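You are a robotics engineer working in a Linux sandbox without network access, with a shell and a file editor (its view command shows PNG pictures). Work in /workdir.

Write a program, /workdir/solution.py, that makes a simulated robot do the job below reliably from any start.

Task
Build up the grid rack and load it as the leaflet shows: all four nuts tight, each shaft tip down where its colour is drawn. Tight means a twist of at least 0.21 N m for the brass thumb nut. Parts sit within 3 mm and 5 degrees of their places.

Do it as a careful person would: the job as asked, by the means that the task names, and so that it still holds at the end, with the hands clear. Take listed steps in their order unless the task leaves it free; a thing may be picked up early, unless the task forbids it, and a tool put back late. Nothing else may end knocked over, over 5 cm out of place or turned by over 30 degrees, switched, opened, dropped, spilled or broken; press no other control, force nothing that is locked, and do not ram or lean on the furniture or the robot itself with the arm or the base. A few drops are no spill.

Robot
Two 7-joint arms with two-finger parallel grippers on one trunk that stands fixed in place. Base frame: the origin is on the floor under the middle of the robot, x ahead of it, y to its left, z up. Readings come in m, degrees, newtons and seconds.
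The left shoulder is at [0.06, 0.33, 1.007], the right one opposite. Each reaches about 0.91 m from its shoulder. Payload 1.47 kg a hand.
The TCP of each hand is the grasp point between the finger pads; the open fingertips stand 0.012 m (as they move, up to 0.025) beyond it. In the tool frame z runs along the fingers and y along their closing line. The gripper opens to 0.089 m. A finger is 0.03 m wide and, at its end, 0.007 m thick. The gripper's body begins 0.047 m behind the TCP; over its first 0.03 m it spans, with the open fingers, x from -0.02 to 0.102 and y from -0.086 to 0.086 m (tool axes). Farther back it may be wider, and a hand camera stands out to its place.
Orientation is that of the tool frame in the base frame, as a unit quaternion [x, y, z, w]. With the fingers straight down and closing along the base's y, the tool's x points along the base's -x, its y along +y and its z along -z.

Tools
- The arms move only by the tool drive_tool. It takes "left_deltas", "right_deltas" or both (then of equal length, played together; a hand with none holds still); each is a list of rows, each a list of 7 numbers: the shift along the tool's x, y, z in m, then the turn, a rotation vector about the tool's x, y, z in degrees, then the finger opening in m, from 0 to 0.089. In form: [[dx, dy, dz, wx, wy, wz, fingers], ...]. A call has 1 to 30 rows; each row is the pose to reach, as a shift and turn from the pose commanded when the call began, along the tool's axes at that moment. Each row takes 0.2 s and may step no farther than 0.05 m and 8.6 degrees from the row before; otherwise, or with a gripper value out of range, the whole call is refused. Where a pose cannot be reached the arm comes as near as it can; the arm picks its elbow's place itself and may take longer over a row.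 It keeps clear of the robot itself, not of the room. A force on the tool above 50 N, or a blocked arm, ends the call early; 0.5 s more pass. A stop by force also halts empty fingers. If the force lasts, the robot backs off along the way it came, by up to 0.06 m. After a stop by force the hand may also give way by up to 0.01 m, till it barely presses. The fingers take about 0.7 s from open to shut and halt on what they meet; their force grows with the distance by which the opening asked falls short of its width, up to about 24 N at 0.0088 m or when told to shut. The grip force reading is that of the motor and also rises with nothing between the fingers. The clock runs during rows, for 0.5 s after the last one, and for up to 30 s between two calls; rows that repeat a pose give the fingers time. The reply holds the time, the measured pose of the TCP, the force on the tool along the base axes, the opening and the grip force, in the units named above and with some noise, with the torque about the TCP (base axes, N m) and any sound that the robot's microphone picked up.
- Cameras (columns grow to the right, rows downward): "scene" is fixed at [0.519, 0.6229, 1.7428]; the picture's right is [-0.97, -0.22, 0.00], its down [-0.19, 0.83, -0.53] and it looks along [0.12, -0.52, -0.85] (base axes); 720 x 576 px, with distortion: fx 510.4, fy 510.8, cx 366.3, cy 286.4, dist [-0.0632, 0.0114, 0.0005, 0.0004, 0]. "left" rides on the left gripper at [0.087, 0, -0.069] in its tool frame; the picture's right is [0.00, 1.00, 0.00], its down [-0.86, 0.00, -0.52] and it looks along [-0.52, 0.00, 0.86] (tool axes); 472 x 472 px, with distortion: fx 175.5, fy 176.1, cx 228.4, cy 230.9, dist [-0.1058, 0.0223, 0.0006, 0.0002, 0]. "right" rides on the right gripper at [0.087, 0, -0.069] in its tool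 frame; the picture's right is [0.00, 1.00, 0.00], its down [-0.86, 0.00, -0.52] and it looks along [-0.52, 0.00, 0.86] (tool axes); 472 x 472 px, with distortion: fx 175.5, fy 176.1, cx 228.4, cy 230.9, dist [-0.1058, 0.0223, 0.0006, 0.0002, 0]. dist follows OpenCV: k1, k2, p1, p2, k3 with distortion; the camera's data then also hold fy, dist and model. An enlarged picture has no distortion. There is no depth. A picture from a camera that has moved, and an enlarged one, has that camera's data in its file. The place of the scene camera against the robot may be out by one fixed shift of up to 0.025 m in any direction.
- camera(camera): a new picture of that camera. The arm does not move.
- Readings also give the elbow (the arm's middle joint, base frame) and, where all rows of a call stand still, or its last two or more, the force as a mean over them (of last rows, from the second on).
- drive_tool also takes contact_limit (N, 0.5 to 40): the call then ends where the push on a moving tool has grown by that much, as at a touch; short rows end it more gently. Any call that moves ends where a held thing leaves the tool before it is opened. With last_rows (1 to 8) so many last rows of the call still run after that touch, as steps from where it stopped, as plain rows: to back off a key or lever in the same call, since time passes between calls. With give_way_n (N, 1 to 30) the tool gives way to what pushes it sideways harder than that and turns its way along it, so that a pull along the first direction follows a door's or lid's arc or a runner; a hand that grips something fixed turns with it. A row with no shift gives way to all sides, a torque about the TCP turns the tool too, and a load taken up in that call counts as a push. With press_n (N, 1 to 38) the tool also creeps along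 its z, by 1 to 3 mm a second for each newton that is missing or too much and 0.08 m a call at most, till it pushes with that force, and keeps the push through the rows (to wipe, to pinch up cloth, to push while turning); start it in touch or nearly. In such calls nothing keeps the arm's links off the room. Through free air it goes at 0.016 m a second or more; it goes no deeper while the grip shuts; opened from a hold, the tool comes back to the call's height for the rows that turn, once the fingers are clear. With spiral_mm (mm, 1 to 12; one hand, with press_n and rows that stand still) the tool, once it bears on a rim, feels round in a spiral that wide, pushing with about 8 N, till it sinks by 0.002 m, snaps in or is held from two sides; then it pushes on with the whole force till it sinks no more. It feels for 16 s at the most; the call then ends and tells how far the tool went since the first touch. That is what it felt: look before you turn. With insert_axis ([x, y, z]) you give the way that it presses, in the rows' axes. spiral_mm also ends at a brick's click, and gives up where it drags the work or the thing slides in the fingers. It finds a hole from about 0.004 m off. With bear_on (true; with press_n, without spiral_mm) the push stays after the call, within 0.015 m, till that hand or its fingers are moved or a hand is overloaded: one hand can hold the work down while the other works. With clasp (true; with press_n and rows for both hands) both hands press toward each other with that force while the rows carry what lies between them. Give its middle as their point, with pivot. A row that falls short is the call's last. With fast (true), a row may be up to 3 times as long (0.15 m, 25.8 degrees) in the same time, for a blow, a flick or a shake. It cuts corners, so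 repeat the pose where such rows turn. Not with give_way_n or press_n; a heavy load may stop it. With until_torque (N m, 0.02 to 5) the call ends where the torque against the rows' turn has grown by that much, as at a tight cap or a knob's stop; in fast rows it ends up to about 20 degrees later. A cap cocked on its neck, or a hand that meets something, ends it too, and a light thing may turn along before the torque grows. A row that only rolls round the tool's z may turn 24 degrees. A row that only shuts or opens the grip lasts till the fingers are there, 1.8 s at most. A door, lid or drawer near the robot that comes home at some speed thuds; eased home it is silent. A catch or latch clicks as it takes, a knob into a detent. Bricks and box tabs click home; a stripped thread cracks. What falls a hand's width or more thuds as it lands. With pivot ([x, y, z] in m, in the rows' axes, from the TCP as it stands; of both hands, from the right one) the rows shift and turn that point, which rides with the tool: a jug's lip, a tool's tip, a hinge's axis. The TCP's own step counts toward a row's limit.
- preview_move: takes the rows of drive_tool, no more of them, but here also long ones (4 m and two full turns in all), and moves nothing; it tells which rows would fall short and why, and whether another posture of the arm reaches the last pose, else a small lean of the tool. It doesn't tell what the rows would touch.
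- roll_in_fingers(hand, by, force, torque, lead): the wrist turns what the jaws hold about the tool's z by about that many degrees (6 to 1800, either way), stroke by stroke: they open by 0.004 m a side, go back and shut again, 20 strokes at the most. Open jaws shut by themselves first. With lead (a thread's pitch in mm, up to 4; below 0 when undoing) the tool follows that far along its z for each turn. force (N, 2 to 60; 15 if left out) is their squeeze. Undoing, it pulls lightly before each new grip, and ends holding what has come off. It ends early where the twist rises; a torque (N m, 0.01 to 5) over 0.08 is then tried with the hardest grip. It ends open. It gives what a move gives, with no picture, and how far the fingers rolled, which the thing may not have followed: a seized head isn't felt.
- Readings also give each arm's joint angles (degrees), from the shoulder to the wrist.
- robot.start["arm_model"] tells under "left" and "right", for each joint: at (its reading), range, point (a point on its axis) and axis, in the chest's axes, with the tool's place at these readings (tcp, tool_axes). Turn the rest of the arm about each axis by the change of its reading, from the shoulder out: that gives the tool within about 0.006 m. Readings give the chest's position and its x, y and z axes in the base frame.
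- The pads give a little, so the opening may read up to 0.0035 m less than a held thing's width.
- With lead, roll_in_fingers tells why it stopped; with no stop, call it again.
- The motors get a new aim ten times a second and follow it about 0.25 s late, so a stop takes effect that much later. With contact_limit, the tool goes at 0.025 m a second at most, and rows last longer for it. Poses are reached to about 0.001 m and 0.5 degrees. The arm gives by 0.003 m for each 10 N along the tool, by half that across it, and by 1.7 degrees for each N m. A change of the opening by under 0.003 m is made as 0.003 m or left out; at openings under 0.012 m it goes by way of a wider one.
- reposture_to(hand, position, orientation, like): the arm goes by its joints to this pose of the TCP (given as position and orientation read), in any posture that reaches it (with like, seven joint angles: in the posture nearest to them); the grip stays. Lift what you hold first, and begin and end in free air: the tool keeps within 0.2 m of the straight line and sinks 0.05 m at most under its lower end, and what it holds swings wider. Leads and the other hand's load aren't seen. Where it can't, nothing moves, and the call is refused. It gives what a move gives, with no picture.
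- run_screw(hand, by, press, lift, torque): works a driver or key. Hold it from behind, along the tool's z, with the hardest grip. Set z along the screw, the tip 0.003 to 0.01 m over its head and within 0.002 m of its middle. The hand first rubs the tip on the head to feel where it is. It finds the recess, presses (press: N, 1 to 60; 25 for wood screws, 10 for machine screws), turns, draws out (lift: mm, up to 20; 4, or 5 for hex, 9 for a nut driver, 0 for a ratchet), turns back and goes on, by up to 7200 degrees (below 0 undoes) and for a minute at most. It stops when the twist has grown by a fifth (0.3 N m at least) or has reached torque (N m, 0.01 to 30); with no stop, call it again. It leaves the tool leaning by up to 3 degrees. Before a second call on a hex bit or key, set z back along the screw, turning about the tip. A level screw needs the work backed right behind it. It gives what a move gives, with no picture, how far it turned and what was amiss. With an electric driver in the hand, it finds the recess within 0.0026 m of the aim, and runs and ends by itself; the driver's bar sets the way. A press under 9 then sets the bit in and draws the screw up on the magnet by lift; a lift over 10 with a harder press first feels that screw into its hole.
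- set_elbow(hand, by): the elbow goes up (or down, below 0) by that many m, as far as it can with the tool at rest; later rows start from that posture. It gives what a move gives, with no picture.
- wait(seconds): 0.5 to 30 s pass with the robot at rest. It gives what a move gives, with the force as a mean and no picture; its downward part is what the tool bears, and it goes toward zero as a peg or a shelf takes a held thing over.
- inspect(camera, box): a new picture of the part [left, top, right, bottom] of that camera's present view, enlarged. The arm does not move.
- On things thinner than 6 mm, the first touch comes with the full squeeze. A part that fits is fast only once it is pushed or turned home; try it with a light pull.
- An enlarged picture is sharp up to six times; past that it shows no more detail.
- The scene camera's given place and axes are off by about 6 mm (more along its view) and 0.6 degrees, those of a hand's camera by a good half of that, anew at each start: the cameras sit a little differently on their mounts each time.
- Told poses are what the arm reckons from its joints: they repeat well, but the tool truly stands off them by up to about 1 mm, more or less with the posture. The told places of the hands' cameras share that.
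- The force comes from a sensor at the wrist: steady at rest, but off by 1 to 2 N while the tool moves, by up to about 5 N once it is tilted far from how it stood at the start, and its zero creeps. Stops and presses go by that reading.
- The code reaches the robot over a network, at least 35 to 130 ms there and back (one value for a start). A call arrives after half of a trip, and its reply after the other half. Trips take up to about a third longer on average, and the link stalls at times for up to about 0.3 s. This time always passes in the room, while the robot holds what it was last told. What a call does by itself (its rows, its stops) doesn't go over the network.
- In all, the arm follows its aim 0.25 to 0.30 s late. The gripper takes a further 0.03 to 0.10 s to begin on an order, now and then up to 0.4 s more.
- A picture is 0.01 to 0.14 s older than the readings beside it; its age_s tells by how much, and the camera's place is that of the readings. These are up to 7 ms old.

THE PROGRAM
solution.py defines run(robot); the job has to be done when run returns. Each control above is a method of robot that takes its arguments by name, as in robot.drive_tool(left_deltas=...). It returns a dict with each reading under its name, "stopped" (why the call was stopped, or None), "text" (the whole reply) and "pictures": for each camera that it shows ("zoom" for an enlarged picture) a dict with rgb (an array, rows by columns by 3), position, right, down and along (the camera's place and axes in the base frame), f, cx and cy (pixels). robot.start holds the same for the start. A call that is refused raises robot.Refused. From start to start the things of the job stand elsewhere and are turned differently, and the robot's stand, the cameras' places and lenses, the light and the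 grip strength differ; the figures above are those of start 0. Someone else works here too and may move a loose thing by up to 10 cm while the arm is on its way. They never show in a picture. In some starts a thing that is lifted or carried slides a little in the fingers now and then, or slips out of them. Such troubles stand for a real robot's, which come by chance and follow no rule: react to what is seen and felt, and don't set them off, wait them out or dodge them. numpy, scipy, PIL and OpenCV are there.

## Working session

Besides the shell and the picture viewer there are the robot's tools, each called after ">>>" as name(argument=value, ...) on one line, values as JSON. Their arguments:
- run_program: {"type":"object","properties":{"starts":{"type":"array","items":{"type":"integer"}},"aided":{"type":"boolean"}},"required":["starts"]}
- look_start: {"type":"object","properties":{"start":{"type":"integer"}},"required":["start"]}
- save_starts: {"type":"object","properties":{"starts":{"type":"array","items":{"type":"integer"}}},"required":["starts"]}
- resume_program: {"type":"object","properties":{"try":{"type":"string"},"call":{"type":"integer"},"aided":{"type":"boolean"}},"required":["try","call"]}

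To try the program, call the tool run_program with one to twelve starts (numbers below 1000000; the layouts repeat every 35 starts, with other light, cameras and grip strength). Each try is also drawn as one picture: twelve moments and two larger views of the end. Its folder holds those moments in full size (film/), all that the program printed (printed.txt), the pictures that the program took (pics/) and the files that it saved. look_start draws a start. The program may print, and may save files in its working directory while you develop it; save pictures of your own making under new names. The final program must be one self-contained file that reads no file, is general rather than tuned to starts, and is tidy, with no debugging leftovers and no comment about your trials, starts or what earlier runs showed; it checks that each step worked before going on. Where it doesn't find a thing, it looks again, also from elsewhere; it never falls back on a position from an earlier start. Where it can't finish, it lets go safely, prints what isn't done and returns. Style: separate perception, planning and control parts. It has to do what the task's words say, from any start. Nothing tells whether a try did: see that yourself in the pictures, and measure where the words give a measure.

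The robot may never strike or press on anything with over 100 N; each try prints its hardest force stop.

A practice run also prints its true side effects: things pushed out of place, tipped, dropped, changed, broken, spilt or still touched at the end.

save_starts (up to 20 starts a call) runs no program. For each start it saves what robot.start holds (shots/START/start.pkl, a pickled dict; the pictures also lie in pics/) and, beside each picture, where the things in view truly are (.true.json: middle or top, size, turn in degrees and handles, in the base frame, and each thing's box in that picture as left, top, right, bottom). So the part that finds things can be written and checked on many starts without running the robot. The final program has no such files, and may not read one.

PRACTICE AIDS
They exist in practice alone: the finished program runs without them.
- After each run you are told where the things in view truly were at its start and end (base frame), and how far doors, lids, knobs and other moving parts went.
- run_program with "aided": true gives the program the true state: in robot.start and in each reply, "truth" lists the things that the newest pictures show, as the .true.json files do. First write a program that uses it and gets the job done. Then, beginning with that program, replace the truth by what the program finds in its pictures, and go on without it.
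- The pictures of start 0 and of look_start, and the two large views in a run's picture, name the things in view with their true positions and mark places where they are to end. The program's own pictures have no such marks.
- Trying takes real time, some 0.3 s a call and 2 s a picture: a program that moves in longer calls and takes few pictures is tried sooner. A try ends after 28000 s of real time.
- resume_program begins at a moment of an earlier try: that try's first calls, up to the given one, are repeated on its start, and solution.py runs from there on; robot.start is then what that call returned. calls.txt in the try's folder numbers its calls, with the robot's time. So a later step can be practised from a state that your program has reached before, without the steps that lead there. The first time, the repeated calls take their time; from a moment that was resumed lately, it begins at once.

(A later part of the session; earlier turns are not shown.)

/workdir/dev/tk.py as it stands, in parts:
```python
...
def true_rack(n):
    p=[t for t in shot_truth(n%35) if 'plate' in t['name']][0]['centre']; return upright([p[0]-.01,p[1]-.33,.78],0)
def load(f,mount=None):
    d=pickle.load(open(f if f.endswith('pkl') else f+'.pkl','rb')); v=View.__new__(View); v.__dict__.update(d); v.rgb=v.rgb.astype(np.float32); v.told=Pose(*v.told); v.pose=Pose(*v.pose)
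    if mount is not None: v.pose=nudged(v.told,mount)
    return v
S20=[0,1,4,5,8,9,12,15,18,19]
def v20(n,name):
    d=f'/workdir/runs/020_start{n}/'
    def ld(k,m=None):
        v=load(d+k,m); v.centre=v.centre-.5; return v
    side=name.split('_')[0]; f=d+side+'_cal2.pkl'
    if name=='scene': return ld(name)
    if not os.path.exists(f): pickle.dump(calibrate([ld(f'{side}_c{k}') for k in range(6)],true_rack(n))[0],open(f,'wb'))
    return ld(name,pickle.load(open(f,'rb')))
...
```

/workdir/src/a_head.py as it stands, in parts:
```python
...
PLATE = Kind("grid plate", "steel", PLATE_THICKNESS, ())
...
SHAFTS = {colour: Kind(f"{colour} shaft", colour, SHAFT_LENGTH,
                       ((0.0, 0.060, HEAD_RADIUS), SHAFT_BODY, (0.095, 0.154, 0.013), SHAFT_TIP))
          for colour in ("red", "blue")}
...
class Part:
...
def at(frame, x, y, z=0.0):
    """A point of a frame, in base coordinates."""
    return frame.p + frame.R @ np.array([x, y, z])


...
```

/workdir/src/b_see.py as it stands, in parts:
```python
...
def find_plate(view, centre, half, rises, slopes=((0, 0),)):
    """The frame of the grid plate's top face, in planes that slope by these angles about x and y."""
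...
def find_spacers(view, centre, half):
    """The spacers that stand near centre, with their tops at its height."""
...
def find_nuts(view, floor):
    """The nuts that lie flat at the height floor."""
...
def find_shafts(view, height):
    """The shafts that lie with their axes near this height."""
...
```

```bash
cd /workdir && head -c 20000 src/e_job.py
```

```text
# ---------------------------------------------------------------------------
# The job
# ---------------------------------------------------------------------------
WORK_AREA = np.array([0.72, 0.0, 0.78])
# Views are given by the swing round the target and the slant from straight down.
CALIBRATION_VIEWS = [(0, 10), (45, 25), (60, 15), (0, 3), (-60, 15), (-45, 25)]
MEASURING_VIEWS = [(50, 28), (-50, 28)]
LOOKOUTS = list(itertools.product((-0.1, 0.12), (-0.52, -0.26, 0.0, 0.26, 0.52)))
PLATE_SLOPES = [(x, y) for y in (0, 9, -9, 20, -20) for x in (0, 9, -9, 18, -18, 27, -27, 36, -36, 45, -45)]
TRIES = 8


class Cell:
    """The robot at its bench: looking round, and keeping track of the things."""

    def __init__(self, robot):
        self.link = Link(robot)
        self.bench = Bench(upright(WORK_AREA, 0.0))
        self.bench.fixtures["unseen"] = [slab(self.bench.rack, (0.3, 0.7), -TABLE_DEPTH, 0.17)]
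        self.hands = {side: Hand(self.link, side, self.bench) for side in SIDES}
        self.models = [hand.model for hand in self.hands.values()]
        self.eyes = {name: Eye(self.link, name, self.hands) for name in (*SIDES, "scene")}
        self.racks = {}
        self.colours = None

    def park(self, side):
        hand, aside = self.hands[side], 1 if side == "left" else -1
        rest = tool_at(hand.model.shoulder + [0.32, aside * 0.14, 0.11], aside * 20, 15)
        if np.linalg.norm(hand.pose.p - rest.p) > 0.02:
            hand.travel([rest])

    def use(self, side):
        """The hand of one side, with the other out of its way and the rack as this arm measures it."""
        self.park(SIDES[1 - SIDES.index(side)])
        self.bench.rack = self.racks.get(side, self.bench.rack)
        return self.hands[side]

    def side_of(self, point):
        return "left" if point[1] > 0 else "right"

    def look(self, side, target, radius, swing=0.0, slant=5.0, distance=0.35):
        hand = self.use(side)
        hand.travel([viewpoint(hand.model, target, swing, slant, distance, self.bench)], FULL_OPENING)
        return self.eyes[side].zoom(target, radius)

    def survey(self):
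        self.spot_rack()
        for side in reversed(SIDES):
            self.calibrate(side)
            self.scan(side)
            if self.colours is None:
                self.read_leaflet(side)
        if self.colours is None:
            raise Failure("the leaflet could not be read")
        self.bench.enter_holders()
        del self.bench.fixtures["unseen"]

    def spot_rack(self):
        """Finds the rack roughly: with the scene camera, past the parked arms, then with the hands' cameras."""
        def views():
            yield self.eyes["scene"].view()
            for side in SIDES:
                self.park(side)
            yield self.eyes["scene"].view()
            for side in SIDES:
                yield self.look(side, WORK_AREA, 0.4, distance=0.45)

        for view in views():
            rack = find_rack(view, WORK_AREA, (0.25, 0.45), 0.12, np.arange(-44, 45, 4))
            if rack is not None:
                self.bench.rack = rack
                self.bench.fixtures["unseen"] = [slab(rack, (0.25, 0.55), -TABLE_DEPTH, 0.13)]
                return
        raise Failure("the rack was not found")

    def calibrate(self, side):
        """Measures the rack, and how the hand's camera sits, from all round."""
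        rack, views = None, []
        for swing, slant in CALIBRATION_VIEWS:
            views.append(self.look(side, self.bench.rack.p, 0.17, swing, slant))
            rack = rack or find_rack(views[-1], self.bench.rack.p, (0.05, 0.05), 0.04,
                                     heading(self.bench.rack.R[:, 0]) + np.arange(-8, 9, 4))
            self.bench.rack = rack or self.bench.rack
        mount, rack, quality = calibrate(views, self.bench.rack)
        if quality < 0.4:
            raise Failure(f"the {side} camera did not make out the rack")
        self.eyes[side].mount, self.racks[side], self.bench.rack = mount, rack, rack

    def read_leaflet(self, side):
        """Reads the colours from the leaflet's view from above, and notes where its board stands."""
        eye = self.eyes[side]
        self.look(side, self.bench.at(0.25, -0.1, 0), 0.2, slant=40, distance=0.45)
        for y, x in itertools.product((-0.15, -0.35, 0.05, 0.25, 0.45), (0.25, 0.12)):
            view = eye.zoom(self.bench.at(x, y, 0.02), 0.17)
            found = find_map(view)
            if found:
                view = eye.zoom(view.at_height(found[1], self.bench.table + MAP_HEIGHT).mean(0), 0.07)
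                again = find_map(view)
                if again and again[0] == found[0]:
                    self.colours = again[0]
                    board = leaflet_frame(view, again[1], self.bench.table)
                    self.bench.fixtures["leaflet"] = [slab(board, LEAFLET_HALF, -0.01, 0.004)]
                    return

    def scan(self, side):
        """Looks over the rack and over one side of it for the parts as they are laid out."""
        bench = self.bench
        for y in (0.0, 0.32 if side == "left" else -0.32):
            middle = bench.at(-0.02, y, -0.03)
            view = self.look(side, middle, 0.27, slant=10, distance=0.4)
            bench.enter(find_nuts(view, bench.table))
            if y < 0:
                bench.enter(find_shafts(view, bench.rack.p[2]))
            if y > 0:
                tops = np.append(middle[:2], bench.table + SPACER_STAND_HEIGHT + SPACER_LENGTH)
                bench.enter(find_spacers(view, tops, (0.27, 0.27)))
                plate = find_plate(view, np.append(middle[:2], bench.table), (0.15, 0.15), [PLATE_STAND_HEIGHT + PLATE_THICKNESS])
                bench.loose += [] if plate is None else [Part(PLATE, plate)]

    def examine(self, side, kind, centre, radius):
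        """A part of a kind that is not yet known, lying in any way near centre; or None."""
        bench, first = self.bench, self.look(side, centre, radius)
        if kind == PLATE:
            plate = find_plate(self.eyes[side].view(), centre, (0.14, 0.16), np.arange(-0.03, 0.17, 0.02), PLATE_SLOPES)
            return None if plate is None else Part(PLATE, plate)

        def unexplained(view):
            return [seen for seen in sightings(view, kind, centre, radius, bench.table) if not bench.explains(seen, kind)]

        if not unexplained(first):
            return None
        views = [first] + [self.look(side, centre, radius, swing, slant) for swing, slant in MEASURING_VIEWS]
        for sighting in itertools.chain(*(unexplained(view)[:4] for view in views)):
            part = measure(views, kind, sighting, bench.table)
            if part is not None and part in apart(bench.built + bench.loose + [part]):
                return part
        return None

    def seek(self, kind, near):
        """Looks for a part of a kind, first where it was last and then all over the table; whether it was found."""
        bench = self.bench
        lookouts = sorted((bench.at(x, y, 0) for x, y in LOOKOUTS), key=lambda point: np.linalg.norm((point - near)[:2]))
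        for centre in [np.append(near[:2], bench.rack.p[2]), *lookouts]:
            part = self.examine(self.side_of(centre), kind, centre, 0.18)
            if part is not None:
                bench.loose.insert(0, part)
                return True
        return False

    def seek_lost(self):
        while self.bench.lost:
            part = self.bench.lost[-1]
            self.seek(part.kind, part.middle)
            self.bench.lost.pop()

    def stock(self, kind):
        """The loose parts of a kind, the last found first; looks for one if none is known."""
        if not any(part.kind == kind for part in self.bench.loose) and not self.seek(kind, self.bench.at(0, 0.3, 0)):
            raise Failure(f"no {kind.name} was found")
        return [part for part in self.bench.loose if part.kind == kind]

    def stud_top(self, side, corner):
        """A stud's top as the hand's camera sees it from where it is."""
        guess = self.bench.at(*corner, STUD_HEIGHT)
        top = locate(self.eyes[side].zoom(guess, 0.015), STUD_OUTLINE, guess, 0.004)
        return guess if top is None or np.linalg.norm(top - guess) > 0.004 else top

    def top_near(self, side, kind, guess, within, rise, plugged=False):
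        """The middle of an upright part's top face as the hand's camera sees it from where it is, or None."""
        view = self.eyes[side].zoom(guess, kind.stretches[0][2] + within + 0.005)
        return find_top(view, kind, guess, within, rise, plugged)


class Handler(Cell):
    """Taking loose parts up and setting them down."""

    def workable(self, part, grips, onward):
        """One of the first grips that an arm can easily go on from, and its way; onward gives the poses to follow."""
        solids, best, least = self.bench.solids(part), (None, None), 50.0
        for rank, grip in enumerate(grips[:30]):
            hand = self.hands[grip.side]
            way = [grip.approach, grip.pose, grip.approach, *onward(grip)]
            strain = rank + hand.model.best_posture(way, solids, hand.joints)[1]
            if strain < least:
                best, least = (grip, way), strain
            if least < rank + 8:
                break
        return best

    def close_look(self, side, part):
        """The part as the hand's camera sees it from where it is. It counts as lost unless it has stayed put."""
        eye = self.eyes[side]
        seen = refit(eye.view() if part.kind == PLATE else eye.zoom(part.middle, part.kind.length / 2 + 0.025), part)
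        self.bench.loose.remove(part)
        self.bench.lost.append(part)
        if seen is None:
            raise Failure(f"the {part.kind.name} was not where it had been")
        return seen

    def pick(self, part, grip, way):
        """Takes a part up and lifts it off what it lies on; gives the hand."""
        hand = self.use(grip.side)
        hand.travel(way, grip.opening)
        seen = self.close_look(grip.side, part)
        change = compose(seen.pose, inverse(part.pose))
        approach, pose = compose(change, grip.approach), compose(change, grip.pose)
        hand.settle(approach, 0.001)
        if hand.feel_to(pose, 4.0, 0.005) > 0.004 or not hand.shut_on(grip.width):
            hand.fingers(grip.opening)
            hand.float_to(approach, step=0.01)
            raise Failure(f"the fingers missed the {part.kind.name}")
        self.bench.lost.remove(part)
        hand.hold(part.kind, compose(pose, grip.held))
        hand.taken_at = pose
        axis = compose(pose, grip.held).R[:, 2]
        upright_rod = part.kind not in (NUT, PLATE) and axis[2] > 0.6
        hand.glide(shifted(pose, axis * 0.042 if upright_rod else UP * (0.008 if part.kind == NUT else 0.025)), step=0.008)
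        return hand

    def fetch(self, part, choice, onward, sides=SIDES):
        """Picks a part up by one of these holds; where none will do, moves it to a better place instead."""
        models = [self.hands[side].model for side in sides]
        grip, way = self.workable(part, free_grips(models, part, choice, self.bench) if choice else [], onward)
        if grip is None:
            self.rearrange(part)
            raise Failure(f"the {part.kind.name} had to be moved first")
        return self.pick(part, grip, way)

    def rearrange(self, part):
        """Moves a part to the front of the rack, turned as near as can be to the way it is wanted."""
        pairs = transfers(self.models, part, self.bench)
        downs = {id(grip): down for grip, down in pairs}
        grip, way = self.workable(part, [grip for grip, _ in pairs], lambda grip: [shifted(downs[id(grip)], UP * 0.1), downs[id(grip)]])
        if grip is not None:
            self.put_down(self.pick(part, grip, way), downs[id(grip)], grip.opening)
        elif part.kind == NUT and abs(part.lean - 90) > 75:
            self.drag(part)
        else:
            raise Failure(f"there is no room to take the {part.kind.name}")

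    def put_down(self, hand, down, opening):
        hand.carry(shifted(down, UP * 0.015))
        hand.feel_to(shifted(down, -UP * 0.004), 3.0, 0.002)
        hand.let_go(opening, UP * 0.05)
        self.seek_lost()

    def drag(self, nut):
        """Hooks a fingertip into a nut's bore and draws it to where there is more room."""
        drags = nut_drags(self.models, nut, self.bench)
        if not drags:
            raise Failure("there is no room to move a nut")
        drag = drags[0]
        hand = self.use(drag.side)
        self.look(drag.side, nut.middle, 0.05, slant=15, distance=0.3)
        over = shifted(drag.pose, self.close_look(drag.side, nut).middle - nut.middle + UP * 0.012)
        hand.fingers(0.0)
        hand.travel([shifted(over, UP * 0.02), drag.pose, shifted(drag.pose, drag.shift)])
        hand.settle(over, 0.0004)
        hand.feel_to(shifted(over, -UP * 0.016), 3.0, 0.001)
        hand.feel_to(shifted(hand.pose, drag.shift), 12.0, 0.003)
        hand.move(shifted(hand.pose, UP * 0.03), step=0.01)
        self.seek_lost()

    def unload(self, hand):
        """Sets down whatever a hand holds: in front of the rack, else where it came from, else right below."""
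        opening = min(FULL_OPENING, hand.opening + 0.016)
        if hand.held.kind == PLATE:
            return self.put_down(hand, hand.taken_at, PLATE_OPENING)
        down, _ = set_down(hand.model, hand.load, hand.held.pose, opening, self.bench)
        if down is not None:
            return self.put_down(hand, down, opening)
        hand.feel_to(shifted(hand.pose, -UP * 0.25))
        return hand.let_go(opening, UP * 0.05)

    def persist(self, step, *arguments):
        """Repeats a step till it succeeds. A part that it fails with twice in the hand is set down and taken anew."""
        stuck = 0
        for tries_left in reversed(range(TRIES)):
            try:
                for hand in self.hands.values():
                    if hand.held and stuck > 1 and hand.held.kind.colour not in SHAFTS:
                        self.unload(hand)
                return step(*arguments)
            except Failure:
                if not tries_left:
                    raise
                stuck = stuck + 1 if self.holder() else 0
                self.back_off()
        return None

    def holder(self):
        return next((hand for hand in self.hands.values() if hand.held), None)

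    def back_off(self):
        """Lifts the empty hands away from whatever lies near their fingers."""
        for hand in self.hands.values():
            if not hand.held and hand.pose.p[2] < self.bench.table + 0.25:
                hand.float_to(*rising(hand.model, hand.pose, hand.pose.p[2] + 0.06), step=0.015)


class Job(Handler):
    """The leaflet's steps. A place is the middle of a built-in part's top face, in the rack's frame."""

    def __init__(self, robot):
        super().__init__(robot)
        self.last_side = "left"

    def install(self, kind, place, fit):
        """Fits a part of a kind, unless one has got to the place by itself, and checks that it sits there."""
        if not self.holder():
            if self.arrived(kind, place):
                return
            self.seek_lost()
            if self.arrived(kind, place):
                return
        fit(kind, place)
        if not self.arrived(kind, place):
            raise Failure(f"the {kind.name} does not sit in its place")

    def arrived(self, kind, place):
        """Whether a part that was let go or lost near a place sits there; it then counts as built in."""
        bench, goal = self.bench, self.bench.at(*place)
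        for parts in (bench.lost, bench.loose):
            for part in parts:
                if part.kind == kind and np.linalg.norm((part.pose.p - goal)[:2]) < 0.04 and part.pose.p[2] > goal[2] - 0.02:
                    pose = self.deck_pose(goal) if kind == PLATE else self.seated_pose(kind, place)
                    if pose is not None:
                        parts.remove(part)
                        bench.built.append(Part(kind, pose))
                        return True
        return False

    def seated_pose(self, kind, place):
        """The frame of the round part at a place, or None; a nut may still stand high on its thread."""
        side = min(SIDES, key=lambda side: np.linalg.norm(self.hands[side].pose.p - self.bench.at(*place)))
        hand, goal = self.use(side), self.bench.at(*place)
        if np.linalg.norm((hand.pose.p - goal)[:2]) > 0.03 or not 0.01 < hand.pose.p[2] - goal[2] < 0.07:
            hand.travel([tool_at(goal + UP * 0.05, hand.model.bearing(goal), 50)], HEAD_OPENING)
        play = 0.006 if kind == NUT else 0.0
        top = self.top_near(side, kind, goal + UP * play, 0.005, 0.012, plugged=True)
        if top is None or np.linalg.norm((top - goal)[:2]) > 0.003 or abs(top[2] - goal[2] - play) > 0.005 + play:
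            return None
        return upright(top, 0.0)

    def deck_pose(self, goal):
        """The frame of the grid plate if it lies on the spacers, else None."""
        deck = Pose(goal, self.bench.rack.R)
        found = fit_plate(self.look("left", goal, 0.17, distance=0.27), [deck])
        if found is None or np.linalg.norm(found.p - goal) > 0.005 or angle_between(found.R, deck.R) > 2.5:
            return None
        return upright(np.append(found.p[:2], goal[2]), heading(found.R[:, 0]))

    def free_nut(self):
        """Moves one nut that the finished rack would shut in; whether there was one."""
        self.seek_lost()
        finished = self.bench.finished()
        for nut in self.bench.loose:
            if nut.kind == NUT and nut.pose.p[0] > finished.rack.p[0] and nut_space(self.models, nut, finished) < 0.004:
                self.rearrange(nut)
                return True
        return False

    def fit_spacer(self, kind, place):
        def stations(model, held):
            stud = self.bench.at(*place[:2], STUD_HEIGHT)
            over = standing(held, stud + UP * (SPACER_LENGTH + 0.005), model.bearing(stud))
            return [shifted(over, UP * 0.012 - level(model.bearing(stud)) * 0.03), over, shifted(over, -UP * (STUD_HEIGHT + 0.004))]

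        hand = self.holder()
        if hand is None:
            spacer = min(self.stock(SPACER), key=lambda part: (self.on_peg(part), part.pose.p[1]))
            hand = self.fetch(spacer, SPACER_HOLDS, lambda grip: stations(self.hands[grip.side].model, grip.held))
        beside, over, _ = stations(hand.model, hand.held.pose)
        hand.carry(beside)
        stud = self.stud_top(hand.side, place[:2])
        self.measure_held(hand)
        yaw = hand.model.bearing(stud)
        over = standing(hand.held.pose, stud + UP * (SPACER_LENGTH + 0.005), yaw)
        hand.glide(shifted(over, UP * 0.008), step=0.012)
        over = hand.feel_in(over, search_pattern(yaw, 0.002, 2), 0.014, 0.004, 4.0)
        seat = shifted(over, -UP * (STUD_HEIGHT + 0.005))
        for limit in (7.0, 12.0, 16.0):
            if hand.feel_to(seat, limit, 0.005) < 0.01:
                break
        hand.let_go(SPACER_OPENING, UP * 0.06)

    def on_peg(self, spacer):
        return spacer.lean < 1 and abs(spacer.pose.p[2] - self.bench.table - SPACER_STAND_HEIGHT - SPACER_LENGTH) < 0.002

    def measure_held(self, hand):
        """Finds the top of the upright part in a hand, and a spacer's lean from the far end of its bore."""
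        kind, guess = hand.held.kind, hand.load.pose
        view = self.eyes[hand.side].zoom(guess.p, kind.stretches[0][2] + 0.012)
        top, axis = find_top(view, kind, guess.p, 0.008, 0.012), guess.R[:, 2]
        if top is None:
            raise Failure(f"the {kind.name} is not seen in the hand")
        end = locate(view, BORE_OUTLINE, top - axis * SPACER_LENGTH, 0.005) if kind == SPACER else None
        hand.hold(kind, pointing(top, axis if end is None else unit(top - end)))

    def fit_plate(self, kind, place):
        bench = self.bench
      
```

```bash
cd /workdir && tail -c +20001 src/e_job.py; cat dev/y.py dev/dbg.py dev/mock.py dev/tk.py dev/lg.py
```

```text
  hand = self.use("left")

        def stations(held):
            over = plate_over_studs(bench.rack, plate_pitch(hand.model, held, bench.rack))
            return [compose(plate, inverse(held)) for plate in (shifted(over, bench.rack.R @ (-0.02, 0.05, 0.022)), over)]

        if hand.held is None:
            plate = self.stock(PLATE)[0]
            grip = plate_grip(hand.model, plate, bench)
            self.pick(plate, grip, [grip.approach, grip.pose, shifted(grip.pose, UP * 0.17), *stations(grip.held)])
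        self.measure_held_plate(hand)
        hand.carry(stations(hand.held.pose)[0])
        shift = np.mean([self.stud_top("left", corner) - bench.at(*corner, STUD_HEIGHT) for corner in CORNERS if corner[1] < 0], axis=0)
        self.measure_held_plate(hand)
        hand.glide(shifted(stations(hand.held.pose)[1], shift + UP * 0.004), step=0.012)
        self.measure_held_plate(hand)
        pitch = plate_pitch(hand.model, hand.held.pose, bench.rack)
        over = hand.feel_in(shifted(stations(hand.held.pose)[1], shift), search_pattern(0.0, 0.0015, 2), 0.013 + pitch * 0.0026, 0.003, 4.0)
        seat = Pose(np.append(compose(over, hand.held.pose).p[:2], bench.at(*place)[2] - 0.002), bench.rack.R)
        hand.move(compose(seat, inverse(hand.held.pose)), step=0.002, angle=1.0, contact_limit=8.0)
        hand.let_go(PLATE_OPENING, -hand.pose.R[:, 2] * 0.05)

    def measure_held_plate(self, hand):
        """Finds the grid plate in a hand, where it may have swung about the closing line."""
        load, tool = hand.load.pose, hand.pose
        swings = sorted(range(-42, 43, 7), key=abs)
        plate = fit_plate(self.eyes[hand.side].view(), [turned(load, load.p, tool.R[:, 1], swing) for swing in swings])
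        if plate is None:
            raise Failure("the grid plate is not seen in the hand")
        hand.hold(PLATE, plate)

    def start_nut(self, kind, place):
        def stations(model, held):
            stud = self.bench.at(*place[:2], STUD_HEIGHT)
            over = standing(held, stud + UP * (NUT_HEIGHT + 0.004), model.bearing(stud))
            return [shifted(over, UP * 0.015 - level(model.bearing(stud)) * 0.025), over, shifted(over, -UP * 0.012)]

        hand = self.holder()
        if hand is None:
            nut = min(self.stock(NUT), key=lambda nut: (nut.lean < 15 and nut_space(self.models, nut, self.bench) < 0.004,
                                                        -nut.pose.p[1] * np.sign(place[1])))
            hand = self.fetch(nut, NUT_HOLDS if nut.lean < 15 else None, lambda grip: stations(self.hands[grip.side].model, grip.held))
        hand.carry(stations(hand.model, hand.held.pose)[0])
        stud = self.stud_top(hand.side, place[:2])
        self.measure_held(hand)
        yaw = hand.model.bearing(stud)
        over = standing(hand.held.pose, stud + UP * (NUT_HEIGHT + 0.004), yaw)
        hand.glide(shifted(over, UP * 0.008), step=0.012)
        hand.feel_in(over, search_pattern(yaw, 0.0012, 2), 0.012, 0.004, 3.0)
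        hand.let_go(NUT_OPENING, UP * 0.035)

    def tighten(self, place):
        """Turns the nut at a place till the twist, three strokes running, is more than it has to be."""
        side = "left" if place[1] > 0 else "right"
        hand, bench = self.use(side), self.bench
        foot = bench.at(*place[:2], DECK_HEIGHT + NUT_PAD_HEIGHT)
        axes = turning_axes(hand.model, foot, bench)
        if axes is None:
            raise Failure("a nut is out of reach")
        yaw, tilt, half = axes

        def pose(swing, rise=0.0):
            return tool_at(foot + UP * rise, yaw + swing, tilt, nut_pads(tilt))

        def sweep(start, end, opening):
            return [(pose(swing), opening) for swing in np.linspace(start, end, int(abs(end - start) / 8) + 2)[1:]]

        hand.travel([pose(0, 0.035), *(pose(swing) for swing in np.linspace(-half, half, 7))], NUT_OPENING)
        foot = np.append(self.stud_top(side, place[:2])[:2], foot[2])
        hand.settle(pose(0, 0.035), 0.001)
        if hand.feel_to(pose(0), 4.0) > 0.0025:
            raise Failure("the fingers did not get down beside the nut")
        now, hits, total = 0.0, 0, 0.0
        while hits < 3 and total < 9 * 360:
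            hand.drive([(hand.aim, NUT_OPENING), *sweep(now, half, NUT_OPENING), (pose(half), 0.0)])
            twist = float(np.clip(0.0095 * hand.reading("grasp_force"), 0.22, 0.3))
            stopped = hand.drive(sweep(half, -half, 0.0), until_torque=twist)
            now = wrapped(heading(hand.aim.R[:, 0]) - yaw)
            total += half - now
            hits = hits + 1 if stopped and (not hits or half - now < 45) else 0
        hand.drive([(hand.aim, NUT_OPENING), *sweep(now, 0.0, NUT_OPENING)])
        hand.glide(pose(0, 0.035))
        top = self.top_near(side, NUT, bench.at(*place), 0.004, 0.012, plugged=True)
        if hits < 3 or top is None or top[2] > bench.at(*place)[2] + 0.004:
            raise Failure("the nut is not tight on the grid plate")

    def load_shaft(self, kind, place):
        """The right hand takes a lying shaft by its body and stands it up; the left takes it by its head."""
        left, right = self.hands["left"], self.hands["right"]
        self.bench.rack = self.racks["left"]
        seat = self.cell_seat(place)
        wanted = head_hold(left.model, seat)

        def stations(held):
            seated = standing(held, seat, left.model.bearing(seat))
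            return [shifted(seated, UP * (SHAFT_LENGTH - HEAD_LENGTH + 0.012)), seated]

        if self.holder() is None:
            shaft = min(self.stock(kind), key=lambda part: (self.in_tray(part), -part.pose.p[1]))
            if shaft.lean < 30:
                self.fetch(shaft, HEAD_HOLDS, lambda grip: stations(grip.held), ["left"])
            else:
                self.fetch(shaft, BODY_HOLDS, lambda grip: [shifted(grip.pose, UP * 0.1), handover(
                    right.model, left.model, grip.held, wanted, self.bench.without(shaft))[0]], ["right"])
        if right.held:
            self.pass_shaft(wanted, stations(wanted))
        left.carry(stations(left.held.pose)[0])
        self.measure_held(left)
        self.insert_shaft(*stations(left.held.pose))
        self.centre_shaft(kind, seat, wanted)

    def in_tray(self, shaft):
        return abs(shaft.lean - 90) < 1 and abs(shaft.pose.p[2] - self.bench.rack.p[2]) < 0.002

    def cell_seat(self, place):
        """Where a shaft's cap is to be: between the middles of the square hole and the round hole over it."""
        deck = next(part.pose for part in self.bench.built if part.kind == PLATE)
        return (self.bench.at(*place) + at(deck, *place[:2], HEAD_LENGTH)) / 2

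    def pass_shaft(self, wanted, onward):
        left, right, bench = self.hands["left"], self.hands["right"], self.bench
        kind = right.held.kind
        given, taken = handover(right.model, left.model, right.held.pose, wanted, bench)
        right.carry(given)
        bench.rack = self.racks["left"]
        bench.fixtures["giver"] = [*part_solids(right.load), slab(right.pose, (0.11, 0.07), -0.3, -0.04)]
        try:
            left.travel([shifted(taken, UP * 0.05), taken, *onward], HEAD_OPENING)
        finally:
            del bench.fixtures["giver"]
        cap = right.load.pose.p
        for rise, within in ((0.025, 0.02), (0.0, 0.008), (0.0, 0.008)):
            cap = self.top_near("left", kind, cap, within, within)
            if cap is None:
                raise Failure("the shaft's cap is not seen")
            goal = shifted(taken, cap - compose(taken, wanted).p + UP * rise)
            if np.linalg.norm(left.pose.p - goal.p) > 0.0015 and left.feel_to(goal, step=0.005) > 0.004:
                left.float_to(shifted(goal, UP * 0.05), step=0.01)
                raise Failure("the fingers did not get down beside the shaft's head")
        if not left.shut_on(2 * HEAD_RADIUS):
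            left.fingers(HEAD_OPENING)
            raise Failure("the fingers missed the shaft's head")
        right.held = None
        left.hold(kind, upright(cap, 0.0))
        right.fingers(0.06)
        right.glide(withdrawn(right.pose, 0.12))
        self.eyes["right"].zoom(left.load.middle, 0.11)

    def insert_shaft(self, over, seated):
        """Lowers the shaft into its cell; where it catches, sways its tip in the round hole to straighten it."""
        hand = self.hands["left"]
        yaw = heading(over.R[:, 1]) + 90
        along_heading = [level(yaw) * far for far in (0.0, 0.012, -0.012, 0.024, -0.024)]
        hand.feel_in(over, along_heading, 0.027, 0.005, 4.0)
        entered = shifted(over, -UP * 0.027)
        hand.settle(entered)
        if hand.feel_to(shifted(seated, -UP * 0.003), step=0.005) > 0.008:
            sway = level(yaw) * (CELL_RADIUS - SHAFT_TIP[2])
            hand.float_to(entered, shifted(entered, sway), shifted(entered, -sway), entered, step=0.008)
            hand.feel_to(shifted(seated, UP * 0.032), step=0.005)
            hand.feel_in(shifted(seated, UP * 0.032), search_pattern(yaw, 0.002, 1), 0.035, 0.008, 5.0)
        hand.let_go(HEAD_OPENING, UP * 0.045)

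    def centre_shaft(self, kind, seat, wanted):
        """Shifts a shaft that stands in its cell to the cell's middle."""
        hand = self.hands["left"]
        for _ in range(2):
            cap = self.top_near("left", kind, seat, 0.008, 0.008)
            if cap is None or abs(cap[2] - seat[2]) > 0.005 or np.linalg.norm((cap - seat)[:2]) < 0.0013:
                return
            cap[2] = seat[2]
            grip = standing(wanted, cap, hand.model.bearing(seat))
            hand.settle(shifted(grip, UP * 0.03))
            if hand.feel_to(grip, step=0.005) < 0.003 and hand.shut_on(2 * HEAD_RADIUS):
                hand.move(shifted(grip, UP * 0.004), shifted(grip, seat - cap + UP * 0.004), shifted(grip, seat - cap), step=0.002, rest=2)
            hand.fingers(HEAD_OPENING)
            hand.glide(shifted(grip, UP * 0.045), step=0.015)

    def steps(self):
        """The leaflet's steps in their order, each as what it does and a call that does it."""
        yield "move the nuts out from behind the rack", self.free_nuts, ()
        for corner in CORNERS:
            yield "fit a spacer", self.install, (SPACER, (*corner, SPACER_LENGTH), self.fit_spacer)
        yield "fit the grid plate", self.install, (PLATE, (0, 0, DECK_HEIGHT), self.fit_plate)
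        for corner in CORNERS:
            place = (*corner, DECK_HEIGHT + NUT_HEIGHT)
            yield "start a nut", self.install, (NUT, place, self.start_nut)
            yield "tighten a nut", self.tighten, (place,)
        for cell, colour in zip(CELLS, self.colours):
            yield f"load a {colour} shaft", self.install, (SHAFTS[colour], (*cell, DECK_HEIGHT + HEAD_LENGTH), self.load_shaft)

    def free_nuts(self):
        for _ in range(6):
            if not self.free_nut():
                return

    def work(self):
        self.survey()
        for _, step, arguments in self.steps():
            self.persist(step, *arguments)
        for side in SIDES:
            self.park(side)


def run(robot):
    try:
        Job(robot).work()
    except Failure as failure:
        print(f"Not done: {failure}")
import traceback
def fmt(x):
    if isinstance(x,Part): return '%s%s ax%s'%(x.kind.name[:5],(x.middle*1e3).round(1).tolist(),x.pose.R[:,2].round(3).tolist())
    if isinstance(x,Kind): return x.name
    if isinstance(x,Grip): return 'G(%s %s sp%.1f m%.1f)'%(x.side,fmt(x.pose),x.space*1e3,x.merit)
    if isinstance(x,Pose): return 'P(%s z%s)'%((x.p*1e3).round(1).tolist(),x.R[:,2].round(3).tolist())
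    if isinstance(x,np.ndarray): return str((x*1e3).round(1).tolist()) if x.size<=3 else 'arr'
    if isinstance(x,(list,tuple)): return '['+' '.join(fmt(y) for y in x[:6])+']'
    if isinstance(x,(float,np.floating)): return '%.4g'%x
    if isinstance(x,(str,int,type(None),np.bool_)): return str(x)
    return type(x).__name__
DEPTH=[0]
def spy(owner,name,top=False,args=True):
    g=globals(); f=g[name] if owner is None else getattr(owner,name)
    def w(*a,**k):
        if top: dbg('==',name,fmt([x for x in a[1:] if not isinstance(x,list)]))
        DEPTH[0]+=owner is None; t0=time.process_time()
        try: r=f(*a,**k)
        except Failure as e:
            if top and not getattr(e,'told',0): dbg('!!',name,e); print('!%d'%JOB.link.robot.n,str(e).replace('the ','')[:34]); e.told=1
            raise
        finally: DEPTH[0]-=owner is None
        if DEPTH[0]==0 and not top: dbg('>>',name,fmt([x for x in a if isinstance(x,(Pose,Part,Kind)) or (isinstance(x,np.ndarray) and x.size==3)]) if args else '','->',fmt(r).replace(', ',','),'%.1fs'%(time.process_time()-t0))
        return r
    if owner is None: g[name]=w
    else: setattr(owner,name,w)
def eyed(name):
    f=getattr(Eye,name)
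    def w(s,*a):
        v=f(s,*a); n=s.link.robot.n; T=s.link.readings.get('truth') or []
        d=dict(v.__dict__,rgb=cv2.imencode('.png',v.rgb.astype(np.uint8))[1],told=tuple(v.told),pose=tuple(v.pose),tool=tuple(s.carrier()),truth=T,args=a,rack=tuple(JOB.bench.rack))
        with open('views.pkl','ab') as o: pickle.dump((n,d),o)
        if a and a[1]<.12:
            for t in T:
                if np.linalg.norm(np.array(t['centre'])[:2]-a[0][:2])<.025: dbg('   T',t['name'][-9:],t['centre'],'yaw',t['yaw'],'tilt',t['tilt'],t['foot_top_z'])
        return v
    setattr(Eye,name,w)
def snap(n):
    b=JOB.bench; P=lambda L:[(p.kind.name,tuple(p.pose)) for p in L]
    with open('bench.pkl','ab') as o: pickle.dump((n,dict(rack=tuple(b.rack),loose=P(b.loose),built=P(b.built),lost=P(b.lost),fix={k:[(tuple(s.frame),s.half) for s in v] for k,v in b.fixtures.items()},joints={s:h.joints for s,h in JOB.hands.items()})),o)
def tweak(): pass
def run(robot):
    global JOB
    for n in 'locate find_top refit measure fit_plate find_plate find_spacers find_nuts find_shafts calibrate turning_axes plate_pitch leaflet_frame handover'.split(): spy(None,n,args=n in('locate','find_top','refit'))
    for n in 'survey install free_nuts drag pick rearrange put_down unload seek tighten pass_shaft insert_shaft centre_shaft'.split(): spy(Job,n,True)
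    for n in 'arrived examine workable'.split(): spy(Job,n,args=False)
    eyed('zoom'); eyed('view')
    for n in 'install','rearrange','seek':
        def mk(f):
            def w(*a): snap(JOB.link.robot.n); return f(*a)
            return w
        setattr(Job,n,mk(getattr(Job,n)))
    tweak()
    JOB=Job(Log(robot))
    try: JOB.work(); print('all done')
    except Failure as e: print('Not done:',e)
    except Exception: print(traceback.format_exc()[-400:]); dbg(traceback.format_exc())
import time, pickle
from PIL import Image
np.set_printoptions(precision=4, suppress=True, linewidth=200)
LOGF=open('log.txt','w')
def dbg(*a): print(*a,file=LOGF,flush=True)
class Log:
    STD=('time_s','left_position','left_orientation','left_ft_','left_opening','left_grasp','left_joint ','left_elbow','right_position','right_orientation','right_ft_','right_opening','right_grasp','right_joint ','right_elbow','chest ','left joints allow','right joints allow','left_mean','right_mean')
    def __init__(s,r): s.r=r; s.start=r.start; s.Refused=r.Refused; s.n=0; s.f=LOGF
    def __getattr__(s,k):
        f=getattr(s.r,k)
        def g(**kw):
            s.n+=1
            r=f(**kw); x=[l.replace('the force on the tool changed by as much as was asked; the commanded pose now lies on the row\'s line, as far along as the tool got','CONTACT') for l in r['text'].split('\n') if not l.startswith(s.STD)]
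            if k in('inspect','camera'): s.f.write('#%d %s %s\n'%(s.n,k,kw)); return r
            o={a:(len(b) if a.endswith('deltas') else b) for a,b in kw.items() if a not in('position','orientation','like')}
            sd='left' if ('left_deltas' in kw or kw.get('hand')=='left') else 'right' if k!='wait' else getattr(s,'sd','left'); s.sd=sd
            if 'time_s' in r: s.f.write('#%d t%.0f %s %s p%s q%s F%s T%s w%s g%s %s\n'%(s.n,r['time_s'],k,o,r[sd+'_position'],[round(a) for a in r[sd+'_joint angles']],r[sd+'_ft_force'],r[sd+'_ft_torque'],r[sd+'_opening'],r[sd+'_grasp_force'],' | '.join(x))); s.f.flush()
            return r
        return g
def show(h,tag=''):
    dbg(tag,h.side[0],'t',h.link.readings['time_s'],'p',h.pose.p,'q',h.joints.round().astype(int),'F',h.reading('ft_force'),'T',h.reading('ft_torque'),'w',h.opening)
def shot(link,cam,name,box=None):
    p=link.robot.inspect(camera=cam,box=[int(b) for b in box])['pictures']['zoom'] if box is not None else link.robot.camera(camera=cam)['pictures'][cam]
    Image.fromarray(p['rgb']).save(name+'.png'); pickle.dump(p,open(name+'.pkl','wb')); return p
def tru(link,name,cam='scene'):
    return [t for t in link.robot.camera(camera=cam)['truth'] if name in t['name']]
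def enter(h,path,boxes):
    q,c=h.model.best_posture(path,boxes,h.joints); dbg('  enter',h.side,None if q is None else q.round(),round(c,1))
    try: h.reposture(path[0],q)
    except Failure as e:
        dbg('   refused',e); h.move(path[0]); show(h,'cart')
        try: h.reposture(path[0],q)
        except Failure as e: dbg('   refused again',e)
# kinematic stand-in for the robot: checks planning on true layouts
exec(open('/workdir/dev/tk.py').read())
exec(''.join(open(f).read() for f in sorted(glob.glob('/workdir/src/[d-f]_*.py'))))
import sys
class Mock:
    class Refused(Exception): pass
    def __init__(s,n):
        s.start=pickle.load(open(f'/workdir/shots/{n%20}/start.pkl','rb')); s.m={k:ArmModel(s.start,k) for k in SIDES}
        s.q={k:np.array(s.start[k+'_joint angles'],float) for k in SIDES}; s.w={k:.089 for k in SIDES}; s.t=0; s.worst=[]; s.rep=0; s.width=.028
    def pose(s,k): t,R,_,_=s.m[k].forward(s.q[k][None]); return Pose(t[0],R[0])
    def reply(s,stopped=None):
        r={'stopped':stopped}
        for k in SIDES: p=s.pose(k); r.update({k+'_position':p.p,k+'_orientation':Rotation.from_matrix(p.R).as_quat(),k+'_joint angles':s.q[k],k+'_opening':s.w[k],k+'_grasp_force':25})
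        return r
    def check(s,k,Q,tag):
        h=J.hands[k]; sol=J.bench.solids(); sol=[x for x in sol if not any(x is y for y in J.bench.fixtures.get('giver',[]))]
        sp=np.vstack([hand_spheres(s.w[k])]+([finger_spheres(s.w[k])] if tag!='feel' else []))
        c,r=s.m[k].all_spheres(np.array(Q),sp); g=clearance(c,r,sol)
        o=SIDES[1-SIDES.index(k)]; c2,r2=s.m[o].all_spheres(s.q[o][None],np.vstack([hand_spheres(s.w[o]),finger_spheres(s.w[o])]))
        g2=(np.linalg.norm(c[:,:,None]-c2[0],axis=3)-r[:,None]-r2).min()
        if g.min()<min(.004,g[0]-.001,g[-1]-.001) or g.min()<0 or g2<.004: print('   CLOSE',STEP[0],k,tag,'gap %.0f (%.0f..%.0f) other %.0f'%(g.min()*1e3,g[0]*1e3,g[-1]*1e3,g2*1e3),s.pose(k).p.round(3))
        if np.abs(np.array(Q)[:,[2,4]]).max()>125 and STEP[0] not in s.worst: s.worst.append(STEP[0])
    def drive_tool(s,left_deltas=None,right_deltas=None,**o):
        k='left' if left_deltas else 'right'; rows=left_deltas or right_deltas; p0=s.pose(k); Q=[s.q[k]]; last=np.zeros(6); assert len(rows)<=30
        for r in rows:
            assert np.linalg.norm(r[:3]-last[:3])<.05 and angle_between(*Rotation.from_rotvec([r[3:6],last[3:]],degrees=True).as_matrix())<8.6,(r,last)
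            s.t+=max(.2,np.linalg.norm(r[:3]-last[:3])/.025 if 'contact_limit' in o else 0); last=np.array(r[:6])
            q,miss=s.m[k].solve(nudged(p0,np.array([*r[:3],*np.radians(r[3:6])])),s.q[k][None],8); s.q[k]=q[0]; Q.append(q[0])
        s.w[k]=rows[-1][6] or (s.width if s.w[k]>.03 or J.hands[k].held else s.w[k]); s.t+=.6
        s.check(k,Q,'feel' if o else 'move')
        if 'until_torque' in o: 
            return s.reply('torque')
        return s.reply()
    def reposture_to(s,hand,position,orientation,like):
        s.check(hand,np.linspace(s.q[hand],like,20),'swing'); s.q[hand]=np.array(like); s.t+=5; s.rep+=1; return s.reply()
class V:
    def zoom(s,*a): return None
    def view(s): return None
STEP=['']
def refit(v,p): return p
def find_top(v,k,g,*a): return g.copy()
def locate(v,o,g,*a): return g.copy()
def fit_plate(v,g): return g[0]
def main(n,tweak=None):
    global J
    R=Mock(n); J=Job(R); J.link.readings.update(R.reply()); J.eyes={k:V() for k in J.eyes}
    for h in J.hands.values(): h.aim=h.pose
    J.bench.__dict__.update(true_bench(n).__dict__); J.colours='red blue blue red blue red'.split(); J.racks={k:J.bench.rack for k in SIDES}
    def seek(kind,near):
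        if not J.bench.lost: return False
        p=J.bench.lost[-1]; J.look(J.side_of(near),near,.1)
        for sw,sl in MEASURING_VIEWS: J.look(J.side_of(near),np.append(near[:2],.78),.1,sw,sl)
        q=shifted(p.pose,DRAG.pop()) if DRAG else shifted(p.pose,UP*.004)
        print('   found',kind.name,(q.p-J.bench.rack.p).round(3),'lean',round(p.lean)); J.bench.loose.insert(0,Part(kind,pointing(q.p,q.R[:,2]))); return True
    J.seek=seek; DRAG=[]
    global nut_drags
    nd=ND
    def nut_drags(*a):
        d=nd(*a); DRAG.extend([x.shift for x in d[:1]]); print('   drag',[(x.side,x.shift.round(3)) for x in d[:1]]); return d
    so=Hand.shut_on
    def shut(h,w): R.width=w; h.fingers(0.0); R.w[h.side]=w; J.link.readings.update(R.reply()); return True
    Hand.shut_on=shut
    if tweak: tweak(J)
    t0=time.time(); print('start',n,J.bench.rack.p); sides=''
    pk=J.pick
    def pick(p,g,w):
        nonlocal sides; sides+=g.side[0]; return pk(p,g,w)
    J.pick=pick
    for k,(name,step,args) in enumerate(J.steps()):
        STEP[0]='%d%s'%(k,name.split()[-1])
        if 'tighten' in name:
            pl=args[0]; sd='left' if pl[1]>0 else 'right'
            if turning_axes(J.hands[sd].model,J.bench.at(*pl[:2],DECK_HEIGHT+.003),J.bench) is None: print('   no turning axes',pl)
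            continue
        def st(*a):
            try: return step(*a)
            except Failure as e: print('   !',STEP[0],e); raise
        try: J.persist(st,*args)
        except Failure as e: print('   GAVE UP'); break
    print('   done t=%.0f repostures %d flipped %s picks %s cpu %.0f'%(R.t,R.rep,R.worst,sides,time.time()-t0))
ND=nut_drags
if __name__=='__main__':
    for n in map(int,sys.argv[1:]): main(n)
import pickle,time,json,os,glob
from PIL import Image
exec(''.join(open(f).read() for f in sorted(glob.glob('/workdir/src/[a-c]_*.py'))))
np.set_printoptions(precision=4, suppress=True, linewidth=160)
st=pickle.load(open('/workdir/shots/0/start.pkl','rb'))
A={s:ArmModel(st,s) for s in SIDES}
table=[slab(upright([1,0,0.74],0),(2,2),-0.1,0)]
NOB=np.zeros((0,4))
def shot_truth(n):
    seen={}
    for f in glob.glob(f'/workdir/shots/{n}/pics/*true*'):
        T=json.load(open(f)); T=T if isinstance(T,list) else T['things']
        for t in T: seen[(t['name'],tuple(t['centre']))]=t
    return list(seen.values())
def true_rack(n):
    p=[t for t in shot_truth(n%35) if 'plate' in t['name']][0]['centre']; return upright([p[0]-.01,p[1]-.33,.78],0)
def load(f,mount=None):
    d=pickle.load(open(f if f.endswith('pkl') else f+'.pkl','rb')); v=View.__new__(View); v.__dict__.update(d); v.rgb=v.rgb.astype(np.float32); v.told=Pose(*v.told); v.pose=Pose(*v.pose)
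    if mount is not None: v.pose=nudged(v.told,mount)
    return v
S20=[0,1,4,5,8,9,12,15,18,19]
def v20(n,name):
    d=f'/workdir/runs/020_start{n}/'
    def ld(k,m=None):
        v=load(d+k,m); v.centre=v.centre-.5; return v
    side=name.split('_')[0]; f=d+side+'_cal2.pkl'
    if name=='scene': return ld(name)
    if not os.path.exists(f): pickle.dump(calibrate([ld(f'{side}_c{k}') for k in range(6)],true_rack(n))[0],open(f,'wb'))
    return ld(name,pickle.load(open(f,'rb')))
def truth20(n,w): return [t for t in pickle.load(open(f'/workdir/runs/020_start{n}/truth.pkl','rb')) if w in t['name']]
def draw(v,pts,name,k=2):
    im=cv2.resize(v.rgb.astype(np.uint8),None,fx=k,fy=k,interpolation=cv2.INTER_CUBIC)
    for p in v.project(pts): cv2.circle(im,tuple(int(round(x)) for x in np.clip((p+.5)*k-.5,-99,9999)),1,(0,255,0),-1)
    Image.fromarray(im).save('/workdir/pics/'+name+'.png')
def views(run):
    out={}
    with open(f'/workdir/runs/{run}/views.pkl','rb') as f:
        while True:
            try: n,d=pickle.load(f)
            except EOFError: return out
            out[n]=d
def mkview(d):
    v=View.__new__(View); v.__dict__.update(d); v.rgb=cv2.imdecode(d['rgb'],1).astype(np.float32); v.told=Pose(*v.told); v.pose=Pose(*v.pose); v.tool=Pose(*v.tool); return v
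def rect(v,c,half,step,name,grid=.02):
    im,pts=v.from_above(np.array(c,float),half,step); im=np.clip(np.nan_to_num(im)**.75*4.2,0,255).astype(np.uint8)[::-1,::-1].copy(); pts=pts[::-1,::-1]
    for ax,vals in((0,pts[:,0,0]),(1,pts[0,:,1])):
        for g in np.arange(np.ceil(vals.min()/grid)*grid,vals.max(),grid):
            k=int(np.abs(vals-g).argmin())
            if ax==0: im[k,::6]=(255,255,0); cv2.putText(im,'%d'%round(g*1e3),(0,k),0,.35,(255,255,0))
            else: im[::6,k]=(255,255,0); cv2.putText(im,'%d'%round(g*1e3),(k,10),0,.35,(255,255,0))
    Image.fromarray(im).save('/workdir/pics/'+name+'.png')
KINDS={k.name:k for k in (PLATE,SPACER,NUT,*SHAFTS.values())}
def truth_part(t):
    n=t['name']; c=np.array(t['centre'],float)
    if 'plate' in n: return Part(PLATE,upright(c+UP*.0015,t['yaw']+90))
    k=SPACER if 'spacer' in n else NUT if 'nut' in n else SHAFTS[n.split()[0]]
    ax=UP if t['tilt']<1 else level(t['yaw'])*np.sin(np.radians(t['tilt']))+UP*np.cos(np.radians(t['tilt']))
    return Part(k,pointing(c+ax*k.length/2,ax))
def true_bench(n):
    b=Bench(true_rack(n)); b.loose=apart([truth_part(t) for t in shot_truth(n) if 'plate' not in t['name']])+[truth_part(t) for t in shot_truth(n) if 'plate' in t['name']][:1]; b.enter_holders()
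    b.fixtures['leaflet']=[slab(Pose(b.at(.30,-.09,.095),rotation([0,1,0],-60)),LEAFLET_HALF,-.01,.004)]
    return b
def benches(run):
    out={}
    with open(f'/workdir/runs/{run}/bench.pkl','rb') as f:
        while True:
            try: n,d=pickle.load(f)
            except EOFError: return out
            b=Bench(Pose(*d['rack'])); P=lambda L:[Part(KINDS[k],Pose(*p)) for k,p in L]
            b.loose,b.built,b.lost=P(d['loose']),P(d['built']),P(d['lost']); b.fixtures={k:[Solid(Pose(*f_),h) for f_,h in v] for k,v in d['fix'].items()}; b.joints=d['joints']; out[n]=b
M=list(A.values())
def tsph(op,held=None):
    s=[finger_spheres(op),hand_spheres(op)]
    return np.vstack(s+[part_spheres(held)] if held else s)
import sys,re
# lg.py run_start from to [width]: compact log
d,a,b=sys.argv[1],int(sys.argv[2]),int(sys.argv[3]); W=int(sys.argv[4]) if len(sys.argv)>4 else 210; n=0
for l in open(f'/workdir/runs/{d}/log.txt'):
    m=re.match(r'#(\d+)',l)
    if m: n=int(m[1])
    if a<=n<=b and not re.match(r'#\d+ (inspect|camera)',l):
        l=l.replace(', ',',').replace('drive_tool ','').replace("'","").replace('_deltas: ','').replace('contact_limit: ','cl').rstrip()
        l=re.sub(r'(?<![0-9])0\.','.',l)
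        print(l[:W])
```

```bash
cd /workdir && ls runs | tr '\n' ' ' && cat > dev/r1.py <<'EOF'
exec(open('/workdir/dev/tk.py').read())
import sys
# scan regression on the 020 survey pictures
for n in S20:
    t0=time.time(); out=[]
    T=pickle.load(open(f'/workdir/runs/020_start{n}/truth.pkl','rb')); rack=true_rack(n)
    for name in ('right_w0','right_w1','left_w0','left_w1'):
        v=v20(n,name); P=find_nuts(v,.74)
        if name=='right_w1': P+=find_shafts(v,.78)
        if name=='left_w1':
            mid=at(rack,-.02,.32,-.03); P+=find_spacers(v,np.append(mid[:2],.74+.112),(.27,.27))
            pl=find_plate(v,np.append(mid[:2],.74),(.15,.15),[.025]); P+=[Part(PLATE,pl)] if pl is not None else []
        for p in P:
            c=[t for t in T if p.kind.name.split()[-1] in t['name'] and (p.kind.colour not in SHAFTS or p.kind.colour in t['name'])]
            e=min(np.linalg.norm(np.array(t['centre'])-p.middle) for t in c)
            out.append('%s%.0f'%(p.kind.name[0],e*1e3))
        out.append('|')
    print(n,' '.join(out),'%.0fs'%(time.time()-t0))
EOF
python3 dev/r1.py
```

```text
002_start0 003_start0 004_start0 005_start0 006_start0 007_start2 007_start3 007_start35 008_start2 009_start2 010_start2 011_start2 012_start2 013_start2 014_start2 015_start2 016_start2 017_start2 018_start2 019_start2 020_start0 020_start1 020_start12 020_start15 020_start18 020_start19 020_start4 020_start5 020_start8 020_start9 021_start0 021_start12 021_start2 022_start0 022_start12 022_start15 022_start3 022_start5 022_start6 0 n2 n1 n1 n1 | n1 n1 n1 b3 b2 b2 r2 r1 | n1 n1 n1 n1 | n3 n2 g2 | 2s
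1 n1 n2 n1 n1 | n1 n1 n2 n1 b0 r1 r3 b2 b1 b145 r145 b144 r2 | n2 n2 n2 n3 | n2 n1 n2 s1 s3 s2 s2 g2 | 2s
4 n1 n1 n1 n1 | n2 n1 n1 n1 r1 b2 b1 r1 b1 r144 b143 b144 b144 r144 r144 | n1 n1 n2 n1 | n1 n1 n1 s1 s1 s3 g2 | 2s
5 n1 n1 n2 | n1 n1 r2 r2 r143 r143 r143 r2 b1 b142 | n3 n2 n3 | n3 n2 s3 s4 s4 s4 g3 | 1s
8 n1 n1 n1 n2 | n1 n1 n2 b1 b3 r1 r1 b3 | n1 n1 n2 n1 | n1 n2 n1 s1 s1 s1 s0 g2 | 1s
9 n3 n2 n2 | n4 n2 b2 b1 b2 r2 r1 r146 r7 b145 b145 b145 r145 | n2 n2 n2 | n2 n3 s2 s2 s1 g2 | 1s
12 n2 n2 n2 n2 | n4 n3 n3 b3 b3 r3 r3 b5 r3 b146 r146 b147 b147 r147 | n1 n1 n1 n1 | n2 n1 n2 n1 s0 s1 s1 g1 | 2s
15 n1 n1 n1 n1 | n1 b1 b1 b1 r1 r2 r4 b144 | n1 n1 n1 | n1 n1 n2 s1 s1 s1 g1 | 1s
18 n2 n2 n2 n1 | n3 n2 n1 b1 r2 b3 r2 b1 r143 r144 r140 b142 r1 b142 b142 | n1 n2 n1 n1 | n2 n1 s1 s1 s2 s1 g1 | 1s
19 n2 n3 n1 n1 | n6 n5 n3 n3 r2 r2 b4 b1 b2 r2 b144 | n3 n2 n1 | n3 n7 n4 n3 s0 s1 s1 g1 | 1s
```

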